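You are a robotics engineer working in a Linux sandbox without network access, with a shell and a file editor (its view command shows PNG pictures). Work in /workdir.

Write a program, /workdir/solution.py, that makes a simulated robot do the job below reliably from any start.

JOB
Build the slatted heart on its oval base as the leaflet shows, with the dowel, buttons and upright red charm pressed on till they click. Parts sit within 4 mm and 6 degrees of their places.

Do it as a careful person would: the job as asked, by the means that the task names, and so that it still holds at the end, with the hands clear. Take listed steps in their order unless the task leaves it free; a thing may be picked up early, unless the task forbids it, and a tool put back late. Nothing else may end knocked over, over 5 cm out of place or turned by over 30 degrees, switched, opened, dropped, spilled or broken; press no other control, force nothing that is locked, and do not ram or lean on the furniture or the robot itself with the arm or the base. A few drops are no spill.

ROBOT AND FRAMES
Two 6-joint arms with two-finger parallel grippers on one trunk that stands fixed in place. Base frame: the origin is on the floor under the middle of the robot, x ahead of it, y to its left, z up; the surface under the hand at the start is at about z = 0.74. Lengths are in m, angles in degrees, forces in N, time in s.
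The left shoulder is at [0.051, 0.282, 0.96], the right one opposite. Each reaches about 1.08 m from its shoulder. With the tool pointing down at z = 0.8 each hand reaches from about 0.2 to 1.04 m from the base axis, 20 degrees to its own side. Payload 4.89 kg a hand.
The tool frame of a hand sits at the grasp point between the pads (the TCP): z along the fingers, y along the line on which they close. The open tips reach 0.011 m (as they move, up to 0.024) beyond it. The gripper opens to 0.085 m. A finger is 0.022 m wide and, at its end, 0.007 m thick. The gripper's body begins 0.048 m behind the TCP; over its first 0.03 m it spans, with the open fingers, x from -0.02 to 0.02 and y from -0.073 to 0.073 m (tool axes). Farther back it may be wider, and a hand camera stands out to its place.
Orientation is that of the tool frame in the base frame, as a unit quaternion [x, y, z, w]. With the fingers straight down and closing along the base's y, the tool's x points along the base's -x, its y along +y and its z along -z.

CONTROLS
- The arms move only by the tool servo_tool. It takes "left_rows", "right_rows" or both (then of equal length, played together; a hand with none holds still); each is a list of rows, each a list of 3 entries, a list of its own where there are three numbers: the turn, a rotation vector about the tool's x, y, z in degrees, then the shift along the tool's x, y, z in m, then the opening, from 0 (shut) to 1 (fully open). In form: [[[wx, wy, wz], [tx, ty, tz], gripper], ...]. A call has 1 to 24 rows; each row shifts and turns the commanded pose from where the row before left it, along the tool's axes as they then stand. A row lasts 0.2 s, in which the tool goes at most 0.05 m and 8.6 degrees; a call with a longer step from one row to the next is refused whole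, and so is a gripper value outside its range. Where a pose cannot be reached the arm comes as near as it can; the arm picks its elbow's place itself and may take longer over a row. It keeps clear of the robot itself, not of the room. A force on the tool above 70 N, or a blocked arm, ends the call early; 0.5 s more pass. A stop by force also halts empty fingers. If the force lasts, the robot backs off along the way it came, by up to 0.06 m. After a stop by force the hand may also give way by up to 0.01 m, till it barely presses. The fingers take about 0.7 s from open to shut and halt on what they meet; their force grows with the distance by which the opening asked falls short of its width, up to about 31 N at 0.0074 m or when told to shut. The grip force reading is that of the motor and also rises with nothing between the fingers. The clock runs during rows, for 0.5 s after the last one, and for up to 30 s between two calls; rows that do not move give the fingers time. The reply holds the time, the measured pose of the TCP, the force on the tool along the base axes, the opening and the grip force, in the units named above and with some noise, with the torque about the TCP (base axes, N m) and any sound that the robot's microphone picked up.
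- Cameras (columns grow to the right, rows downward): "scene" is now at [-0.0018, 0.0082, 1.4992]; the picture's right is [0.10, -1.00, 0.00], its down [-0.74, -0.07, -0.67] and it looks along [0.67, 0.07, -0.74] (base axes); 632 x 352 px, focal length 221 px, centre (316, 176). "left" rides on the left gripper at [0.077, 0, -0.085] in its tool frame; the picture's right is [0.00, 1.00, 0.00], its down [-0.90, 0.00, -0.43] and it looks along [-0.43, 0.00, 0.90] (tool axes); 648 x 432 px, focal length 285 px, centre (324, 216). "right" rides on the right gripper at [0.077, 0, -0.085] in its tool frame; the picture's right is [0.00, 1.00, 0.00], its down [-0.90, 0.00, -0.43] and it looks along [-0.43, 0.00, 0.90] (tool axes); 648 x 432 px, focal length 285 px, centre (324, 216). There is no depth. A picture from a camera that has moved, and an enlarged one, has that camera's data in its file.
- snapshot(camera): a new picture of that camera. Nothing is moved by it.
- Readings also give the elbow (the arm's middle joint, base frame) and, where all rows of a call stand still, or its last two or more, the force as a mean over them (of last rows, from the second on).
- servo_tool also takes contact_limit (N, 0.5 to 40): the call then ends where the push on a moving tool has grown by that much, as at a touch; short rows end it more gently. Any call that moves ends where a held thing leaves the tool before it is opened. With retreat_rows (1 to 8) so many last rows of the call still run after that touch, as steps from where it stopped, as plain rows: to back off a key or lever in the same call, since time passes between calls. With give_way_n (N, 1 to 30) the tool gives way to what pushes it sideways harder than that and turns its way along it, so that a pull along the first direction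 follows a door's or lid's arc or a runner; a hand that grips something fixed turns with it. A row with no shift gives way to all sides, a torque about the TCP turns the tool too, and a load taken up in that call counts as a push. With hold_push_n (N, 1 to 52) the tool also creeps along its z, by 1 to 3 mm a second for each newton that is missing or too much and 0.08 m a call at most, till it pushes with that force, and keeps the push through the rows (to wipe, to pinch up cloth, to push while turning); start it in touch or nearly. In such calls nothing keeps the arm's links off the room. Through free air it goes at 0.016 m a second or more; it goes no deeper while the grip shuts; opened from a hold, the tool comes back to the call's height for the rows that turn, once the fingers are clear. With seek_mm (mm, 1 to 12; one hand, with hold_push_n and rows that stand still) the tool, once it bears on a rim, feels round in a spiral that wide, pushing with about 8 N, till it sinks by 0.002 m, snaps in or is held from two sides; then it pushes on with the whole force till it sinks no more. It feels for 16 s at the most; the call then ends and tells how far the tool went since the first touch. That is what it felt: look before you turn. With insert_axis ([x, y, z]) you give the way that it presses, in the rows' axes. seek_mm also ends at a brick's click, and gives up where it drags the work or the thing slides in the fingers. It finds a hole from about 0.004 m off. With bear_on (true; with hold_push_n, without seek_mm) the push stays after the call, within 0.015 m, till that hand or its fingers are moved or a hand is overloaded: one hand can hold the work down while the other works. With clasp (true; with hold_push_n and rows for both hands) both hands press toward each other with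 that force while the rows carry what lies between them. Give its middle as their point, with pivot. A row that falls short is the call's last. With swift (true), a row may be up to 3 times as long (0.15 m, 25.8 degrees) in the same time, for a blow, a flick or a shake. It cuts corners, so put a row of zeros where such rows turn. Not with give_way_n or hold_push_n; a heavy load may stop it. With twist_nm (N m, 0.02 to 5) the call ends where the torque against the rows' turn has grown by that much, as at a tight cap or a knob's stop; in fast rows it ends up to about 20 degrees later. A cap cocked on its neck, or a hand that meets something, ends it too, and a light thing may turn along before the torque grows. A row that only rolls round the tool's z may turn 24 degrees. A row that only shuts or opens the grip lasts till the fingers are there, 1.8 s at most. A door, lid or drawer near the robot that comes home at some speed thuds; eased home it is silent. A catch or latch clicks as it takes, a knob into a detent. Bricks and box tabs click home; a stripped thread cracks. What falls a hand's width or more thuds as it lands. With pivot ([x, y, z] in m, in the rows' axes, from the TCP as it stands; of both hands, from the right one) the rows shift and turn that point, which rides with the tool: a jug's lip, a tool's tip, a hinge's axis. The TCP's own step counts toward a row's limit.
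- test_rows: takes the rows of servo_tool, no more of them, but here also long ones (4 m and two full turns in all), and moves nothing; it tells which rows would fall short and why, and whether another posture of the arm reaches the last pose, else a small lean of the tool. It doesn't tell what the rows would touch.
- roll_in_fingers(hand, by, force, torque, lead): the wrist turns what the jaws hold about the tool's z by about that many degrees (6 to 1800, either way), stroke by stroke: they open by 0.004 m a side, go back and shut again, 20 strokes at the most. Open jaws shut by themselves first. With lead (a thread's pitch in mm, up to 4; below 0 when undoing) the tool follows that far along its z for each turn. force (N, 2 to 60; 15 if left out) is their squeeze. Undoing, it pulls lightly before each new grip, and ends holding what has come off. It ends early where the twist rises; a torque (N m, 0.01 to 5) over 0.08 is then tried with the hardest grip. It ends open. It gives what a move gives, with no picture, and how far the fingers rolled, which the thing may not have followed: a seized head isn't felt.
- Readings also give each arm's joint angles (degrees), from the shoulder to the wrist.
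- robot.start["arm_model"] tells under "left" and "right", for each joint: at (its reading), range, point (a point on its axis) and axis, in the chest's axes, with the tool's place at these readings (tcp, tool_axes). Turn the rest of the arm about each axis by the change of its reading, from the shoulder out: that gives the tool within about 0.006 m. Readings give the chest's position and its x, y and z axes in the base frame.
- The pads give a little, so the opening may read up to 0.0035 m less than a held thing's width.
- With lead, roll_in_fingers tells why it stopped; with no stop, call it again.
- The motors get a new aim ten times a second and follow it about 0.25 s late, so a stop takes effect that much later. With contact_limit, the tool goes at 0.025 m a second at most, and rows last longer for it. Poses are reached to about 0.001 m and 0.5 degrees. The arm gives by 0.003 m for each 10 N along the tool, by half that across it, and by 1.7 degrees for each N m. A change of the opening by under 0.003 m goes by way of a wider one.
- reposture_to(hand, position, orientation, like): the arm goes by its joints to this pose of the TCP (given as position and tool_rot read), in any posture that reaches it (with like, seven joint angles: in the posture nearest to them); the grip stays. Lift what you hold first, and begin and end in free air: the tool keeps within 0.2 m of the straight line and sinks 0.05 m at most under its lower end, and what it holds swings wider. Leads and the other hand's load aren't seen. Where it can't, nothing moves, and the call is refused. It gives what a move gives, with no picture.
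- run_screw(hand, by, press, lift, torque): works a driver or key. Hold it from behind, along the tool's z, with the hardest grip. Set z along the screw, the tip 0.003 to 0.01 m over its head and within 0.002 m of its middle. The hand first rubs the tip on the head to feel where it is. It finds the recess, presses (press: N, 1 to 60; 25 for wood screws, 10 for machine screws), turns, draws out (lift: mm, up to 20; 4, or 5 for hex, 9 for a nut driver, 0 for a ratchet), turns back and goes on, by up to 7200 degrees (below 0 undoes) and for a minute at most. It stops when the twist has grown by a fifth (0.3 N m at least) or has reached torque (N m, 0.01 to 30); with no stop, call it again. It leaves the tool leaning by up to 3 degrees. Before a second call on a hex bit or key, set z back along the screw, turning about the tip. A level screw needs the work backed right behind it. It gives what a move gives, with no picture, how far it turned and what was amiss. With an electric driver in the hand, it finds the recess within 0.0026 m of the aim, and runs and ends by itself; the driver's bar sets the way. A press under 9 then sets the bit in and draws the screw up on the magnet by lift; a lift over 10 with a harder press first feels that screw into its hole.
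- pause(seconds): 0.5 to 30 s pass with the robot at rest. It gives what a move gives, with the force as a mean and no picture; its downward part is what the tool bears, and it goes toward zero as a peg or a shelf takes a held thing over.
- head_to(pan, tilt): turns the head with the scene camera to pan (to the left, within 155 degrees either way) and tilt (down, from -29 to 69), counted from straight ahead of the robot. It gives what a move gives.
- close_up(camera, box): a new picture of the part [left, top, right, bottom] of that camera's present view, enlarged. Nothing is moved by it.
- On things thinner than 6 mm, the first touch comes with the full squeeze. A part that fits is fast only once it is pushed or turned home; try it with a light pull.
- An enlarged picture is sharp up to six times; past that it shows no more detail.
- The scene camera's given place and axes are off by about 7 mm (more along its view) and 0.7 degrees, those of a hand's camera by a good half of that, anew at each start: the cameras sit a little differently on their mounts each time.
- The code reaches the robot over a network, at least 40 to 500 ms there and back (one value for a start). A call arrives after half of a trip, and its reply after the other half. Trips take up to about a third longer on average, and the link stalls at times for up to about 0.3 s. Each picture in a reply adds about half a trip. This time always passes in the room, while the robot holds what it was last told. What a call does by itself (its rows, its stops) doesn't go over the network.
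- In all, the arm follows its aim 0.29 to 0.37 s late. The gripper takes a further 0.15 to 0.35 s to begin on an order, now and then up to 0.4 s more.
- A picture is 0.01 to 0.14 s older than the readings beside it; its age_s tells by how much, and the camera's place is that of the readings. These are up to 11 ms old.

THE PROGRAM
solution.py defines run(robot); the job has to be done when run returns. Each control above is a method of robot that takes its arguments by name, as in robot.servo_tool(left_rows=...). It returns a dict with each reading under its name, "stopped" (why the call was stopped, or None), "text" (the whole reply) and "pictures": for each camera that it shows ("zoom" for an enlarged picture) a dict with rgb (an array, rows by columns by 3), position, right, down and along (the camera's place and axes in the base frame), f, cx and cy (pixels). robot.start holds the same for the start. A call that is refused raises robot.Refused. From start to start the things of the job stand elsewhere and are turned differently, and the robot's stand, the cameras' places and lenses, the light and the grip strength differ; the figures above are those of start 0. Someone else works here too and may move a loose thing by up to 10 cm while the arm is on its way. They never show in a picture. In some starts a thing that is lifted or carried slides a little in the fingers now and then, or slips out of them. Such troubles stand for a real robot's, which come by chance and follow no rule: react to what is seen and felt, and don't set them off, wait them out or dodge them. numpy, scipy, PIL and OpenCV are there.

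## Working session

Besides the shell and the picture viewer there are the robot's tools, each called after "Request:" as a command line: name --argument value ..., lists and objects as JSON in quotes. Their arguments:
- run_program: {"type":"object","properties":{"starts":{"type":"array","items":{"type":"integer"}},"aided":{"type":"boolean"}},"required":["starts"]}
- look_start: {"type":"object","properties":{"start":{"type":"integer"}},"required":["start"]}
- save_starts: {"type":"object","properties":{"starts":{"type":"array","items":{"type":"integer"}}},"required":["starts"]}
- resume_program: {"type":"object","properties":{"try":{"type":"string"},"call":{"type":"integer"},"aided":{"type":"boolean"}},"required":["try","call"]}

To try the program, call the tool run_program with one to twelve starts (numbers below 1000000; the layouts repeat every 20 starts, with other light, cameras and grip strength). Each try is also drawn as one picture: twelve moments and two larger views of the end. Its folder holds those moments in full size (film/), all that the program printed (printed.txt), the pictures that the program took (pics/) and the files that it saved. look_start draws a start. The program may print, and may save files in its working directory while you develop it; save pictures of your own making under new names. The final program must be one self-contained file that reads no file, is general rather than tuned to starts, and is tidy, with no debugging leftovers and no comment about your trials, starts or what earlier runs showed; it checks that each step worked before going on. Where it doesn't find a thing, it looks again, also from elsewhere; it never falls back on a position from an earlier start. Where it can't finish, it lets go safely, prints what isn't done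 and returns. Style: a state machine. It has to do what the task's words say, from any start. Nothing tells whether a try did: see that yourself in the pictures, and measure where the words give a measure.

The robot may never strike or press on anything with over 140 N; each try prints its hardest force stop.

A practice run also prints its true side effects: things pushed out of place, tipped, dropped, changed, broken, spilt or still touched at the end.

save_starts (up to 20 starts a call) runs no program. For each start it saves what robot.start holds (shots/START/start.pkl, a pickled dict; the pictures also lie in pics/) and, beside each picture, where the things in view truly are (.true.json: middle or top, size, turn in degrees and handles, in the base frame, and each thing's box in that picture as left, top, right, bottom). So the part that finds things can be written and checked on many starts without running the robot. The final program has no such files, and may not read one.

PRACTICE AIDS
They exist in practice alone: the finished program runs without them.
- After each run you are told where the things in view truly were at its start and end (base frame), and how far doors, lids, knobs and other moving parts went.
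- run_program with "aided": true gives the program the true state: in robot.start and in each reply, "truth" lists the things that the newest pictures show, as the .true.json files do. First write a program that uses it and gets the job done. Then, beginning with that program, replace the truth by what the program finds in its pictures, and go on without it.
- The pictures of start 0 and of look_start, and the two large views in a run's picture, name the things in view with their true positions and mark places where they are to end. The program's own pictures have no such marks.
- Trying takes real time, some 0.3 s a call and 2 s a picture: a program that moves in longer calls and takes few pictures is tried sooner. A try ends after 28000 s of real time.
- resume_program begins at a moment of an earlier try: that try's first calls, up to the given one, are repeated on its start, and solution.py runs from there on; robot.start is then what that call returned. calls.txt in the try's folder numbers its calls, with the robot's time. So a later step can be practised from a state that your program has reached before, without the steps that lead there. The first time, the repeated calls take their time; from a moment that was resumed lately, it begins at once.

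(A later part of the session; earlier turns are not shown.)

```bash
cd /workdir; cat dev/src/50_cell.py
```

```text
# -------------------------------------------------------------------- skills

SURVEY_POSES = {hand: [downward((x, y, 1180), 180, tilt) for x, tilt in ((640, -8), (370, 0))]
                for hand, y in zip(HANDS, (200, -260))}
UNSEEN = box((150, 1400), (-800, 800), (TABLE, 1020))
LOOK_DIRECTIONS = [(side, tilt) for tilt in (0, -20, 20, -40) for side in (180, 135, 225, 90, 270)]


class Missing(Trouble):
    """A thing is not where it was last known to be."""

    def __init__(self, kind, point):
        super().__init__(f"the {kind.name} is not where it was")
        self.kind, self.point = kind, point


class NoWay(Trouble):
    """An arm cannot get to a posture."""


class Cell:
    """Both arms and what is known of the table, with the skills that the job is made of."""

    def __init__(self, robot):
        self.link = Link(robot)
        self.arms = self.link.arms
        self.scene, self.steadier, self.steady_pose, self.strained = None, None, None, False
        self.shunned, self.searches, self.bumps = [], 0, 0

    def other(self, arm):
        return self.arms[OTHER[arm.hand]]

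    def free_arms(self, point):
        """The arms that do not steady the frame, the one on the point's side first."""
        arms = sorted(self.arms.values(), key=lambda arm: (arm.hand == "left") != (point[1] > 0))
        return [arm for arm in arms if arm is not self.steadier]

    def planner(self, arm, scene=None):
        other = self.other(arm)
        return Planner(scene or self.scene, arm.hand, other.balls() if other is self.steadier else None)

    # Getting about.

    def route(self, arm, joints, margin):
        """A free way to the posture. Nothing may pass between empty fingers; a load stays over the table if it can."""
        boxes = self.scene.obstacles() if self.scene else [UNSEEN]
        between_fingers = box((-9, 9), (-arm.gap / 2, arm.gap / 2), (-40, fingertip(arm.gap)))
        load = Thing(arm.held, arm.hold).boxes() if arm.held else [between_fingers]
        space = Space(arm.hand, arm.gap, boxes, self.other(arm).balls(), load)
        if arm.held:
            ends = forward(arm.hand, [arm.joints, joints])[0][:, :3, 3]
            space.fence = (np.minimum((self.scene.edge + 70, self.scene.low[1], TABLE), ends.min(0) - 12),
                           np.maximum(np.r_[self.scene.high + (80, 0), TABLE + 340], ends.max(0) + 40))
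            path = space.route(arm.joints, joints, margin)
            if path:
                return path
            space.fence = None
        return space.route(arm.joints, joints, margin)

    def move(self, arm, joints):
        """Takes the arm to a posture; where it stalls or has bumped into something, it gives a wider berth."""
        if not arm.held and abs(arm.gap - arm.opening) > 4:
            arm.set_gap(arm.opening)
        for margin in (14, 28, 38)[min(self.bumps, 2):]:
            if np.abs(arm.joints - joints).max() < 0.5:
                return
            path = self.route(arm, joints, margin) or self.route(arm, joints, 6)
            if path is None:
                raise NoWay(f"the {arm.hand} arm finds no free way")
            stopped = arm.travel(path)
            self.check_hold(arm)
            if stopped != FELL_SHORT:
                break
        if stopped:
            self.bumps += 1
            raise Trouble(stopped)

    def park(self, arm):
        self.move(arm, PARKED[arm.hand])

    def go(self, arm, joints):
        if self.other(arm) is not self.steadier:
            self.park(self.other(arm))
        self.move(arm, joints)

    def check_hold(self, arm):
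        if arm.held and arm.gap < arm.held_gap - 4:
            lost, arm.held = Thing(arm.held, arm.pose @ arm.hold), None
            if lost.kind is STAND:
                self.scene.loose.append(Thing(STAND, flat(*place(lost.pose)[:2], TABLE, heading(lost.pose))))
            raise Missing(lost.kind, place(lost.pose))

    # Looking.

    def cover(self, arm, view, depth=np.inf, layers=()):
        """Where the arms, what the hand holds and these layers hide what lies at this depth."""
        balls = self.other(arm).balls()
        canvas = draw_balls(view, balls[view.depth(balls[:, :3]) < depth], gripper_cover(view))
        layers = [*layers, *Thing(arm.held, view.tool @ arm.hold).layers()] if arm.held else layers
        if layers:
            canvas[cv2.dilate(draw(view, layers, np.eye(4))[0], np.ones((11, 11))) > 0] = 255
        return canvas

    def look(self, arm):
        view = arm.view()
        return view, self.cover(arm, view)

    def face(self, arm, point, distance, first=0):
        """Turns the hand's camera on a point from above; returns whether the arm could."""
        first %= len(LOOK_DIRECTIONS)
        joints = self.planner(arm).look_at(point, distance, LOOK_DIRECTIONS[first:] + LOOK_DIRECTIONS[:first])
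        if joints is None:
            return False
        if not arm.held:
            arm.opening = FULL_GAP
        try:
            self.go(arm, joints)
        except NoWay:
            return False
        return True

    def search(self, kinds, near=None):
        """Looks over the table, from the given place outward, till no part of these kinds is lacking.
        A search that comes to nothing is followed by one from other directions."""
        scene = self.scene
        front, right, (back, left) = scene.edge + 40, scene.low[1], scene.high
        points = [np.array([x, y, TABLE]) for x in (back + 60, (front + back) / 2, front + 20)
                  for y in np.linspace(right + 20, left - 40, 4)]
        if near is not None:
            points = sorted([np.r_[near[:2], TABLE], *points], key=lambda point: length(point - near))
        for point in points:
            if near is None and not any(map(scene.lacks, kinds)):
                return
            near = None
            for arm in self.free_arms(point)[::1 - 2 * (self.searches % 2)]:
                if self.face(arm, point, 380, 7 * self.searches):
                    scene.update(*self.look(arm))
                    break
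        self.searches += 1

    def locate(self, arm, thing):
        """Measures a thing on the table from close by."""
        kind, scene = thing.kind, self.scene
        in_holder = kind is DOWEL and scene.dowel_in_holder
        anchor = flat(*place(thing.pose), heading(thing.pose))
        lying = np.eye(4) if in_holder else inverse(anchor) @ thing.pose
        corners = points_of(thing.layers())
        view = arm.view(corners[corners[:, 2] < TABLE + 100], 22 if kind in SMALL_PARTS else 16)
        nearer = [layer for other in scene.loose + scene.built for layer in other.layers()
                  if other is not thing and other.kind is not HOLDER and length((other.middle - thing.middle)[:2]) < 200]
        nearer += [layer.moved(tray.pose) for tray in scene.trays for layer in TRAY_WALLS]
        nearer = [layer for layer in nearer if points_of([layer])[:, 2].max() > thing.middle[2]
                  and view.depth(points_of([layer])).min() > 15]
        cover = self.cover(arm, view, view.depth(thing.middle), nearer)
        layers = HOLDER.layers + [ROD] if in_holder else [layer.moved(lying) for layer in kind.layers]
        turns = {CHARM: (0, -14, 14), PURPLE: (0, 180), DOWEL: (0, -12, 12) if in_holder else (0,)}.get(kind, (0,))
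        spread = (8, 8, 0.01, 0.01, 0.01, 0 if kind.round and abs(lying[2, 2]) > 0.9 else 6)
        found = best_fit([(view, layers, cover)], [anchor @ turn(Z, angle) for angle in turns], spread, 12)
        found.pose = found.pose @ lying
        if found.support < 0.8 and in_holder:
            leans = [found.pose @ turn(X, a) @ turn(Y, b) for a, b in itertools.product((0, -11, 11), repeat=2)]
            found = better(found, best_fit([(view, [ROD], cover)], leans, (1.5, 1.5, 1, 3, 3, 3), 0))
        elif found.support < (0.55 if kind is STAND else 0.75) and thing not in scene.built:
            found = better(found, self.examine(arm, thing))
        if found.support < 0.55:
            scene.forget(thing)
            raise Missing(kind, thing.middle)
        scene.displace(thing, found.pose)
        if kind in SMALL_PARTS:
            scene.measure_trays(view, self.cover(arm, view, view.depth(thing.middle)))
        if kind.turning_grips and thing.rest != 1 and shows_hole(view, thing.middle + 6.5 * Z) != (thing.rest == 2):
            thing.pose = thing.pose @ shift(0, 0, 13) @ turn(Y, 180)

    def examine(self, arm, thing):
        """Finds from two pictures in which rest, how high and how aslant a thing has come to lie."""
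        kind, looks, near = thing.kind, [], arm.aim
        for pose in (near @ shift(0, 0, -45), near):
            arm.slide(pose, 15, still=2)
            view = arm.view(points_of(thing.layers()), 22)
            looks.append((view, self.cover(arm, view, view.depth(thing.middle))))
        anchor = thing.pose @ inverse(kind.rests[thing.rest])
        level = self.scene.level(kind, thing.middle)
        slant = {BUTTON: 1, CHARM: 3, BEAD: 15}.get(kind, 8)
        fits = []
        for number, rest in enumerate(kind.rests):
            sights = [(view, [layer.moved(rest) for layer in kind.layers], cover) for view, cover in looks]
            yaws = kind.headings(number, 30) if kind in SMALL_PARTS else heading(anchor) + np.array([0, -8, 8, 180])
            rough = max((fit(sights, flat(*place(anchor)[:2], level, yaw), (8, 8, 3, slant / 3, slant / 3, 15), 12)
                         for yaw in yaws), key=lambda found: found.support)
            toward = place(looks[1][0].camera) - place(rough.pose)
            guesses = [shift(toward * rise / toward[2]) @ rough.pose for rise in (0, 7, 14, -7)]
            fits.append(best_fit(sights, guesses, (8, 8, 6, slant, slant, 10), 6))
            fits[-1].pose = fits[-1].pose @ rest
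            sunk = level - points_of(Thing(kind, fits[-1].pose).layers())[:, 2].min()
            fits[-1].support -= 0.3 * (sunk > (10 if level > TABLE + 10 else 2.5))
        return max(fits, key=lambda found: found.support)

    def find_stand(self, arms):
        """Measures the stand from above with the first of the arms that can look there; returns that arm."""
        stand = self.scene.stand
        for arm, first in itertools.product(arms, (0, 0, 7)):
            if self.face(arm, place(stand.pose), 380, first):
                try:
                    self.locate(arm, stand)
                    return arm
                except Missing:
                    self.scene.spot_stand(*self.look(arm))
        raise Trouble("the stand cannot be seen")

    def twist(self, arm):
        """How many degrees the frame is turned against the stand; None if that does not show."""
        frame = self.scene.find_built(FRAME)
        if not self.face(arm, place(frame.pose), 330):
            return None
        riders = self.scene.riders(frame)
        view = arm.view(points_of(self.scene.shown(riders, riders)), 15)
        layers = [layer.moved(inverse(frame.pose)) for thing in riders for layer in thing.layers()]
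        square_on = self.scene.stand.pose @ FRAME_SEAT.pose
        found = best_fit([(view, layers, self.cover(arm, view, 330))], [square_on], (3, 0.5, 3, 0.5, 5, 0.5), 8)
        return abs(difference(square_on, found.pose)[4]) if found.support > 0.35 else None

    def measure_hold(self, arm, knocked):
        """Corrects how the part sits in the fingers. The camera judges depth poorly, so that is
        left as it was unless the part has plainly slid; upright parts slide along their axis."""
        tip = np.array([0, 0, fingertip(arm.gap) - 5])
        upright = arm.held in (DOWEL, BEAD)
        axis = -arm.hold[:3, 2] if upright else tip - place(arm.mount)
        anchor = shift(tip) @ turn(Y, np.degrees(np.arctan2(axis[0], axis[2])))
        part = Thing(arm.held, inverse(anchor) @ arm.hold)
        corners = points_of(part.layers())
        view = arm.view(apply(arm.pose @ anchor, corners[length(corners) < 130]), 10)
        sights = [(view, part.layers(), gripper_cover(view))]
        guess = view.tool @ anchor
        if upright:
            spread = (0.05, 0.5, 3, 0.1, 2 if knocked else 0.02, 0.1)
            best = best_fit(sights, [guess @ shift(0, 0, slide) for slide in (0, 4, 8)], spread, 0)
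            slid = best.support < 0.7
        else:
            best = fit(sights, guess, (3, 0.5, 0.05, 0.1, 0.3, 0.1))
            slid = abs(difference(guess, best.pose)[0]) > 0.8
        if slid or best.support < 0.85 and not upright:
            ways = ((0, 0, 0), (0, 0, 5), (-5, 0, 0), (5, 0, 0))
            loose = best_fit(sights, [guess @ shift(way) for way in ways], (3, 0.5, 3, 0.1, 1, 0.1), 5)
            best = loose if slid and not upright or loose.support > best.support + 0.1 else best
        if best.support > 0.6:
            arm.hold = inverse(view.tool) @ best.pose @ part.pose

    def measure_host(self, arm, seat):
        """Measures what the held part goes on: first all of it, then the seat enlarged."""
        host = self.scene.host(seat)
        back = inverse(host.pose)
        riders = self.scene.riders(host)
        spread = (6, 0.5, 6, 0.5, 4, 0.5) if seat.in_front else (8, 8, 0.01, 0.1, 0.1, 5)
        if seat.kind is FRAME:
            spread = (8, 0.01, 0.01, 0.01, 0.01, 0.01)
        view = arm.view(points_of(self.scene.shown(riders, riders)), 10)
        cover = self.cover(arm, view, view.depth(place(host.pose)) - 30)
        layers = [layer.moved(back) for layer in self.scene.shown(riders, riders)]
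        whole = best_fit([(view, layers, cover)], [host.pose], spread, 10)
        if whole.support < 0.45:
            raise Missing(host.kind, place(host.pose))
        self.scene.displace(host, whole.pose)

        mouth = seat.out(host.pose, seat.travel)
        view = arm.view(apply(mouth, seat.contacts), 45 if seat.kind in SLATS else 25)
        cover = self.cover(arm, view, view.depth(place(host.pose)) - 30)
        layers = [layer.moved(inverse(host.pose)) for layer in self.scene.shown(riders, [host])]
        close = fit([(view, layers, cover)], host.pose, (1, min(1, 2 * spread[1]), 0.01, 0.01, 0.01, 0.01), reach=1.2)
        if close.support > 0.4:
            self.scene.displace(host, close.pose)

    # Handling.

    def pick(self, arm, thing, options):
        """Takes a thing by one of the grips, which come with the strokes that are to follow."""
        planner = self.planner(arm)
        untried = [option for option in options if option[0] not in self.shunned]

        def plan_for(*choices, like=None):
            return next(filter(None, (planner.fetch(thing, choice, like) for choice in choices)), None)

        plan = plan_for(untried, options)
        for _ in range(3):
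            if not plan:
                break
            arm.opening = plan.stroke.gap
            self.go(arm, plan.stroke.joints)
            self.locate(arm, thing)
            plan = plan_for([option for option in options if option[0] is plan.grip], untried, options, like=arm.joints)
            if plan and np.abs(plan.stroke.joints - arm.joints).max() < 17:
                return self.grasp(arm, plan)
        raise Trouble(f"the {thing.kind.name} cannot be gripped like that where it lies")

    def grasp(self, arm, plan, away=Z):
        thing, goal, width = plan.thing, plan.stroke.pose, plan.grip.width
        ahead = goal @ shift(0, 0, -APPROACH)
        arm.opening = plan.stroke.gap
        arm.slide(ahead)
        near = goal @ shift(0, 0, -min(width, 30) - 4)
        arm.slide(near, 15, still=1)
        arm.settle(near, free=goal[:3, 2])
        short = arm.feel(goal, 6, 3)
        if short < (DEEP_GRIP + 0.5 if thing.kind in SLATS and plan.grip.cost < SHALLOW_COST else 2):
            arm.set_gap(width - 10)
        if abs(arm.gap + 0.5 - width) > 3.5:
            self.shunned.append(plan.grip)
            arm.set_gap(plan.stroke.gap)
            arm.slide(ahead, 15)
            raise Missing(thing.kind, thing.middle)
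        arm.take(thing.kind, inverse(arm.pose) @ thing.pose, plan.grip)
        self.scene.loose = self.scene.without(thing).loose
        self.scene.dowel_in_holder &= thing.kind is not DOWEL
        arm.slide(shift(18 * away) @ arm.aim, 6)
        arm.slide(shift((APPROACH - 18) * away) @ arm.aim, 21)
        self.check_hold(arm)

    def release(self, arm, gap):
        """Lets go of what the hand holds and draws the hand back."""
        arm.held = None
        arm.set_gap(gap)
        arm.slide(arm.aim @ shift(0, 0, -20), 10)
        arm.slide(arm.aim @ shift(0, 0, 20 - APPROACH), 20, still=1)

    def put(self, arm, spots):
        """Lays what the hand holds on the first of these spots that it can reach."""
        planner = self.planner(arm)
        for spot in spots:
            thing = Thing(arm.held, spot)
            stroke = planner.put(thing, arm.hold, arm.width)
            if stroke:
                break
        else:
            raise Trouble(f"there is no place to lay the {arm.held.name}")
        self.go(arm, stroke.joints)
        arm.slide(shift(0, 0, 16) @ stroke.pose, 15, still=1)
        arm.settle(shift(0, 0, 16) @ stroke.pose, free=Z)
        arm.feel(shift(0, 0, -0.5) @ stroke.pose, 5, 2)
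        self.check_hold(arm)
        self.scene.loose.append(thing)
        self.release(arm, stroke.gap)
        return thing

    def empty_hands(self):
        for arm in self.arms.values():
            if arm.held:
                held = Thing(arm.held, arm.pose @ arm.hold)
                self.put(arm, (spot for rest in range(len(held.kind.rests))
                               for spot in free_spots(self.scene, held, rest)[:90:2]))

    def relocate(self, thing, spots):
        """Moves a loose thing to the first of the spots that a hand can bring it to; None if there is none."""
        kind, hands = thing.kind, []
        for arm in self.free_arms(thing.middle):
            planner = self.planner(arm, self.scene.without(thing))
            grips = [grip for grip in (kind.turning_grips if thing.rest else ()) or kind.grips if planner.pick(thing, grip)]
            hands += [(arm, planner, grips)] if grips else []
        for spot in spots if hands else ():
            for arm, planner, grips in hands:
                puts = [(grip, planner.put(Thing(kind, spot), inverse(grip.pose), grip.width)) for grip in grips]
                if any(stroke for _, stroke in puts):
                    self.pick(arm, thing, [option for option in puts if option[1]])
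                    moved = self.put(arm, itertools.chain([spot], spots))
                    moved.handled = thing.handled
                    return moved
        return None

    def drag(self, thing):
        """Slides a thing that is hemmed in to where it can be gripped: by a shove, or pressed on its top."""
        looker = next((arm for arm in self.free_arms(thing.middle) if self.face(arm, thing.middle, 240)), None)
        if looker:
            self.locate(looker, thing)
        offsets = list(itertools.islice(ways_out(self.scene, thing), 24))
        shove_first = thing.kind in SMALL_PARTS or thing.handled % 3 == 0
        for shove in [*SHOVES, None] if shove_first else [None, *SHOVES]:
            for offset, arm in itertools.product(offsets, self.free_arms(thing.middle)):
                planner = self.planner(arm, self.scene.without(thing))
                stroke = planner.shove(thing, offset, *shove) if shove else planner.drag(thing, offset)
                moved = Thing(thing.kind, shift(offset) @ thing.pose)
                if stroke and any(planner.pick(moved, grip) for grip in (*thing.kind.grips, *thing.kind.turning_grips)):
                    return self.draw_along(arm, thing, stroke, offset, bool(shove))
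        raise Trouble(f"the {thing.kind.name} cannot be moved")

    def draw_along(self, arm, thing, stroke, offset, from_behind):
        arm.opening = FULL_GAP
        self.go(arm, stroke.joints)
        known = thing.middle
        self.locate(arm, thing)
        touch = shift(thing.middle - known) @ stroke.pose
        arm.set_gap(0)
        arm.slide(shift(0, 0, 22) @ touch, 15, still=1)
        arm.settle(shift(0, 0, 22) @ touch, free=Z)
        if from_behind:
            if arm.feel(shift(0, 0, -0.5) @ touch, 3, 1.5) < 5:
                arm.slide(shift(offset + unit(offset)) @ arm.aim, 2, contact_limit=6)
                thing.pose = shift((place(arm.pose) - place(touch)) * (1, 1, 0)) @ thing.pose
        elif arm.feel(shift(0, 0, -4) @ touch, 2.5, 1.5) > 0.5:
            arm.follow([arm.aim] * 8 + straight(arm.aim, shift(1.2 * offset) @ arm.aim, 2.5), hold_push_n=4)
            thing.pose = shift(1.2 * offset) @ thing.pose
        arm.lift(APPROACH, 15)
        arm.set_gap(FULL_GAP)
        self.locate(arm, thing)

    def mount(self, arm, seat):
        """Brings the held part to its seat and leaves it there."""
        stroke = self.planner(arm).mount(seat, arm.hold, arm.width)
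        if not stroke:
            raise Trouble(f"the {seat.kind.name} cannot be mounted as it is held")
        self.go(arm, stroke.joints)
        clicks = self.link.clicks
        for attempt, aside in enumerate((0, 0, 1.6, -1.6)):
            if self.steadier:
                self.steadier.settle(self.steady_pose, 2)
            self.measure_hold(arm, attempt > 0)
            self.measure_host(arm, seat)
            seated = self.scene.host(seat).pose @ seat.pose
            goal = min((seated @ spin @ inverse(arm.hold) for spin in seat.kind.spins),
                       key=lambda pose: length(difference(arm.pose, pose)[3:]))
            outward = seated[:3, :3] @ seat.axis
            if self.insert(arm, seat, shift(aside * np.cross(goal[:3, 1], outward)) @ goal, outward):
                break
            arm.slide(shift((seat.travel + LOOK_GAP) * outward) @ goal, 10, still=1)
            self.check_hold(arm)
        else:
            raise Trouble(f"the {seat.kind.name} does not go on")
        if seat.clicks and self.link.clicks <= clicks:
            arm.press(outward, seat.force)
        self.release(arm, arm.width + 7)
        if seat.kind in SLATS:
            arm.set_gap(0)
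            if arm.gap > 3:
                arm.held, arm.held_gap = seat.kind, arm.gap
                self.measure_hold(arm, True)
                raise Trouble(f"the {seat.kind.name} has stayed in the hand")
        return self.link.clicks > clicks

    def insert(self, arm, seat, goal, outward):
        """Feels the part into its seat, as far as the fingers allow; returns whether it went in."""
        def left():
            return (place(arm.pose) - place(goal)) @ outward

        def advance(to, step):
            return left() < to + 1 or arm.feel(shift((to - left()) * outward) @ arm.aim, 5, step) < 1.8

        last = 2.0 if seat.clicks else 0.3
        if seat.kind in SLATS:
            tips = apply(inverse(arm.hold), [(x, 0, fingertip(arm.gap)) for x in (-10, 10)])
            last = max(2.0 - tips[:, 2].min(), 4.0)
            if last > seat.travel - 5.5:
                raise Trouble(f"the {seat.kind.name} has slid too deep into the fingers")
        before = shift((seat.travel + 7) * outward) @ goal
        arm.slide(before, 15, still=1)
        arm.settle(before, free=outward)
        clicks = self.link.clicks
        if not advance(max(seat.travel - 8, last), 1) and left() > seat.travel - 4:
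            arm.seek(outward)
            self.strained = True
        if left() < seat.travel - 5 and advance(8, 4):
            advance(last, 1.5)
        self.check_hold(arm)
        return left() < min(last + 2.5, seat.travel - 4.5) or self.link.clicks > clicks

    def push_home(self, arm, seat, force):
        """Pushes a part that hangs in its seat with the shut fingers; returns whether it clicked."""
        seated = self.scene.host(seat).pose @ seat.pose
        outward, clicks = seated[:3, 2], self.link.clicks
        leading_corner = (-np.clip(40 * outward @ arm.aim[:3, 0], -8, 8), 0, fingertip(0))
        goal = shift(apply(seated, (0, 0, seat.kind.bulk[0].top)) - apply(arm.aim, leading_corner)) @ arm.aim
        arm.opening = 0.0
        arm.slide(shift(max((place(goal) - place(arm.aim)) @ outward + 30, 0) * outward) @ arm.aim, 15)
        arm.slide(shift(30 * outward) @ goal, 15, still=3)
        arm.slide(shift(14 * outward) @ goal, 10, still=1)
        arm.settle(shift(14 * outward) @ goal, 0.8, outward)
        arm.feel(shift(outward) @ goal, 3, 1.5)
        arm.press(outward, force)
        arm.slide(shift(APPROACH * outward) @ goal, 15)
        arm.set_gap(FULL_GAP)
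        return self.link.clicks > clicks

    def press_dowel(self, seat):
        """Presses the dowel into the base: on its top, or by the frame once that is on it."""
        if self.scene.find_built(FRAME):
            self.steady(self.steadier or self.arms["right"])
            self.steadier.press(Z, seat.force)
            self.steadier.slide(self.steady_pose, 2, still=1)
        else:
            self.push_home(self.find_stand(self.free_arms(place(self.scene.stand.pose))), seat, seat.force)

    def unhook(self, arm, seat):
        """Takes a slat back into the hand if it hangs from one peg only; returns whether it did."""
        seated = self.scene.host(seat).pose @ seat.pose
        view = arm.view()
        cover = self.cover(arm, view, view.depth(place(seated)) - 30)

        def hanging(x, angle, out=6, lean=3, spread=(1, 1, 1, 1, 1, 3), reach=1.5):
            guess = seated @ shift(x, 0, out) @ turn(Z, np.sign(x) * angle) @ turn(Y, np.sign(x) * lean)
            return fit([(view, Thing(seat.kind, shift(-x, 0, 0)).layers(), cover)], guess, spread, reach=reach)

        peg_x, swing = max(itertools.product((-PEG_X, PEG_X), range(5, 112, 3)), key=lambda way: hanging(*way).support)
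        found = max((hanging(peg_x, swing, out, lean, (1, 1, 2, 4, 2, 2), 2.5) for out in (0, 4, 8, 12) for lean in (0, 3, 6, 9)),
                    key=lambda found: found.support)
        if found.support < 0.6 or abs(difference(seated, found.pose)[5]) < 4:
            return False
        plan = self.planner(arm).unhook(Thing(seat.kind, found.pose @ shift(-peg_x, 0, 0)), seat, peg_x, arm.joints)
        if not plan:
            raise Trouble(f"the {seat.kind.name} hangs out of reach")
        arm.opening = plan.stroke.gap
        self.go(arm, plan.stroke.joints)
        try:
            self.grasp(arm, plan, seated[:3, 2])
        except Missing as missing:
            raise Trouble(f"the {seat.kind.name} was not caught") from missing
        return True

    def misfit(self, arm, seat):
        """Looks how far a part sits from its place and how far it is turned; None if it does not show.
        A part on the dowel can only be too high; if it shows to one side, the stand has slid."""
        host = self.scene.host(seat)
        thing = Thing(seat.kind, host.pose @ seat.pose)
        view = arm.view(points_of(thing.layers()), 14)
        layers = [ROD] if seat.kind is DOWEL else seat.kind.layers
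        sight = (view, layers, self.cover(arm, view, view.depth(place(thing.pose)) - 30))
        found = best_fit([sight], [thing.pose], (2, 2, 3, 0.3, 0.3, 0 if seat.kind.round else 3), 8)
        if found.support < 0.5:
            return None
        off = difference(thing.pose, found.pose)
        return length(off[:2]) if seat.in_front else abs(off[:3] @ seat.axis), length(off[3:])

    def steady(self, arm):
        """Takes hold of the frame from behind, so that parts can be pushed on it."""
        if self.steadier is arm and not self.strained:
            return
        self.unsteady()
        self.find_stand([arm])
        stroke = self.planner(arm).steady()
        if not stroke:
            raise Trouble("the frame cannot be held")
        arm.opening = stroke.gap
        self.go(arm, stroke.joints)
        near = stroke.pose @ shift(0, 0, -35)
        arm.slide(near, 15, still=1)
        arm.settle(near, free=near[:3, 2])
        if arm.feel(stroke.pose, 5, 4) > 2:
            arm.slide(stroke.pose @ shift(0, 0, -APPROACH), 15)
            raise Missing(STAND, place(self.scene.stand.pose))
        for gap in (75, 71, 67, 58):
            arm.set_gap(gap)
        self.steadier, self.steady_pose, self.strained = arm, arm.pose, False
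        if abs(arm.gap - 67.5) > 4.5:
            self.unsteady()
            raise Missing(STAND, place(self.scene.stand.pose))
        self.scene.displace(self.scene.find_built(FRAME), self.scene.stand.pose @ FRAME_SEAT.pose)

    def unsteady(self):
        if self.steadier:
            arm, self.steadier = self.steadier, None
            self.release(arm, FULL_GAP - 3)
```

```bash
cd /workdir; cat dev/src/60_job.py
```

```text
# --------------------------------------------------------- the state machine

class State(enum.Enum):
    CALIBRATE = "find how the hands' cameras sit"
    SURVEY = "find the trays, the leaflet and the parts"
    CHOOSE = "decide what comes next"
    ARRANGE = "make room and set the stand where both arms can work on it"
    SHIFT = "lay a part so that it can be gripped for mounting"
    FETCH = "pick the next part up"
    MOUNT = "put the part in its place"
    PUSH = "push the part home"
    CHECK = "see that the part sits"
    REFASTEN = "press a part home that has come unclicked"
    RECOVER = "get straight after a setback"
    FINISH = "let go and look the heart over"
    GIVE_UP = "let go safely and tell what is not done"
    DONE = "stop"


class Job:
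    """Each state has a method of its name, which returns the state that follows."""
    PATIENCE = 12

    def __init__(self, robot):
        self.cell = Cell(robot)
        self.step, self.setbacks, self.trouble, self.site = 0, 0, None, None
        self.prospects, self.plan, self.arm = None, None, None
        self.clicked, self.pushes, self.posture, self.faults = False, 0, None, []
        self.fastened, self.suspects, self.clicks_due = [], None, 0

    @property
    def scene(self):
        return self.cell.scene

    @property
    def seat(self):
        return LEAFLET_ORDER[self.step]

    def run(self, state=State.CALIBRATE):
        while state is not State.DONE:
            try:
                state = getattr(self, state.name.lower())()
            except Trouble as trouble:
                print(f"Could not {state.value}: {trouble}.")
                self.trouble, self.setbacks, state = trouble, self.setbacks + 1, State.RECOVER
            if self.setbacks > self.PATIENCE and state is not State.DONE:
                state = State.GIVE_UP

    def calibrate(self):
        arms = self.cell.arms.values()
        for arm in arms:
            arm.lift(1180 - arm.pose[2, 3], 45)
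        for arm in arms:
            for pose in SURVEY_POSES[arm.hand]:
                self.cell.go(arm, joints_for(arm.hand, pose)[0])
                if arm.calibrate():
                    break
        return State.SURVEY

    def survey(self):
        looks = []
        for arm in reversed(self.cell.arms.values()):
            for pose in SURVEY_POSES[arm.hand]:
                aside = turn(Z, 12 * self.setbacks * (-1) ** self.setbacks)
                self.cell.go(arm, joints_for(arm.hand, pose @ aside)[0])
                looks.append(self.cell.look(arm))
        trays = find_trays(looks)
        if len(trays) < 2:
            raise Trouble("the trays do not show")
        leaflet = find_leaflet(looks, np.mean([place(tray.pose) for tray in trays], 0))
        self.cell.scene = Scene(trays, leaflet.pose, find_table_edge(looks, trays))
        for look in looks:
            self.scene.update(*look)
        self.cell.search((*PARTS, DOWEL))
        return State.CHOOSE

    def choose(self):
        if self.cell.link.clicks < self.clicks_due and not self.arm.held:
            return State.REFASTEN
        self.suspects = None
        if self.step == len(LEAFLET_ORDER):
            return State.FINISH
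        if self.step > 0 and not self.scene.built:
            return State.ARRANGE
        if self.seat.host is BASE and self.scene.lacks(BASE):
            raise Missing(BASE, None)
        if self.arm and self.arm.held is self.seat.kind:
            return State.MOUNT
        things = self.scene.all(self.seat.kind)
        if not things:
            raise Missing(self.seat.kind, None)
        self.prospects = Prospects(self.scene, self.seat)
        steadier = self.cell.steadier
        self.plan = self.prospects.best(things, steadier and OTHER[steadier.hand], enough=15)
        return State.FETCH if self.plan else State.SHIFT

    def arrange(self):
        scene = self.scene
        if self.site is None or blocked(scene, self.site):
            self.site = choose_site(scene, scene.stand)
        for thing, prospects in in_the_way(scene, self.site):
            self.clear_away(thing, prospects)
            return State.ARRANGE
        stand = self.cell.relocate(scene.stand, [self.site])
        if not stand:
            self.site = None
            raise Trouble("the stand cannot be set on its site")
        scene.loose.remove(stand)
        scene.built.append(stand)
        self.setbacks = 0
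        return State.CHOOSE

    def clear_away(self, thing, prospects):
        """Lays a thing where it can be fetched from, turns it a step toward its proper rest, or drags it free."""
        thing.handled += 1
        rest = thing.rest - 1 if thing.rest and thing.kind.turning_grips else 0
        spots = free_spots(prospects.scene, thing, rest)[:240:3]
        if not self.cell.relocate(thing, (spot for spot in spots if rest or prospects.best([Thing(thing.kind, spot)], enough=99))):
            self.cell.drag(thing)

    def shift(self):
        self.setbacks += 1
        self.cell.unsteady()
        self.clear_away(min(self.scene.all(self.seat.kind), key=lambda thing: thing.handled), self.prospects)
        return State.CHOOSE

    def fetch(self):
        self.arm = self.cell.arms[self.plan.hand]
        if self.seat.in_front:
            self.cell.steady(self.cell.other(self.arm))
        elif self.seat.kind is FRAME:
            self.cell.find_stand([self.arm, self.cell.other(self.arm)])
        self.cell.pick(self.arm, self.plan.thing, self.prospects.grips(self.plan.hand)[1])
        return State.MOUNT

    def mount(self):
        if self.seat.in_front:
            self.cell.steady(self.cell.other(self.arm))
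        self.clicked, self.pushes = self.cell.mount(self.arm, self.seat), 0
        self.posture = self.arm.joints
        return State.PUSH if self.seat.kind in SLATS else State.CHECK

    def push(self):
        if self.seat.in_front and not self.cell.steadier:
            self.cell.steady(self.cell.other(self.arm))
        self.cell.go(self.arm, self.posture)
        self.clicked = self.cell.push_home(self.arm, self.seat, self.seat.force + 3 * self.pushes)
        self.pushes += 1
        return State.CHECK

    def check(self):
        """A part sits once it has clicked; one that has no click must be seen in its place."""
        def in_place(misfit):
            return misfit is not None and misfit[0] < 4 and misfit[1] < 6

        seat, cell = self.seat, self.cell
        misfit = cell.misfit(self.arm, seat)
        if not self.clicked and not in_place(misfit):
            cell.measure_host(self.arm, seat)
            misfit = cell.misfit(self.arm, seat)
            if seat.kind in SLATS and not in_place(misfit) and cell.unhook(self.arm, seat):
                self.setbacks, self.posture = self.setbacks + 1, None
                return State.MOUNT
            if misfit is None:
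                self.posture = None
                raise Missing(seat.kind, place(self.scene.host(seat).pose))
        fits = self.clicked if seat.clicks else in_place(misfit)
        if not fits and seat.force and self.pushes < 3:
            return State.PUSH
        if seat.clicks:
            self.fastened.append((seat, self.arm, self.posture))
            self.clicks_due += 1
        elif not fits:
            self.faults.append(f"the {seat.kind.name} of step {self.step + 1} does not sit as it should")
        self.scene.build_in(seat)
        cell.shunned, cell.bumps = [], 0
        self.step, self.setbacks, self.posture = self.step + 1, 0, None
        return State.CHOOSE

    def refasten(self):
        """A click is lacking: presses the parts that have one again, the latest first, till it is heard."""
        cell = self.cell
        if self.suspects is None:
            self.suspects = list(self.fastened)
        if not self.suspects:
            self.clicks_due = cell.link.clicks
            self.faults.append("a part has not clicked home")
            return State.CHOOSE
        seat, arm, posture = self.suspects.pop()
        if seat.kind is DOWEL:
            cell.press_dowel(seat)
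        else:
            cell.steady(cell.other(arm))
            cell.go(arm, posture)
            cell.push_home(arm, seat, seat.force + 2)
        return State.CHOOSE

    def recover(self):
        trouble, cell = self.trouble, self.cell
        if self.scene is None:
            return State.SURVEY
        if not isinstance(trouble, Missing):
            cell.empty_hands()
        elif trouble.kind is STAND or self.scene.find_built(trouble.kind) and not self.scene.still_needed(trouble.kind):
            cell.unsteady()
            cell.find_stand(cell.free_arms(place(self.scene.stand.pose)))
        else:
            if trouble.point is None:
                cell.unsteady()
            cell.search([trouble.kind], trouble.point)
        if self.posture is None:
            return State.CHOOSE
        self.arm.opening = FULL_GAP
        cell.go(self.arm, self.posture)
        return State.CHECK

    def finish(self):
        cell = self.cell
        helper = cell.steadier or cell.other(self.arm)
        cell.unsteady()
        cell.find_stand([helper, self.arm])
        if (cell.twist(helper) or cell.twist(self.arm) or 0) > 3.5 and self.setbacks < 2:
            cell.steady(helper)
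            raise Trouble("the frame was turned on its dowel and has been set square")
        if cell.link.clicks < self.clicks_due:
            return State.REFASTEN
        for arm in cell.arms.values():
            cell.park(arm)
        print("Not done: " + "; ".join(self.faults) + "." if self.faults else "The heart is built.")
        return State.DONE

    def give_up(self):
        cell = self.cell
        for let_go in (cell.empty_hands, cell.unsteady, *(lambda arm=arm: cell.park(arm) for arm in cell.arms.values())):
            try:
                let_go()
            except Trouble as trouble:
                print(f"Could not get clear: {trouble}.")
        undone = ", ".join(seat.kind.name for seat in LEAFLET_ORDER[self.step:]) or "the last look at the heart"
        print("Not done: " + "; ".join([undone, *self.faults]) + ".")
        return State.DONE


def run(robot):
    Job(robot).run()
```

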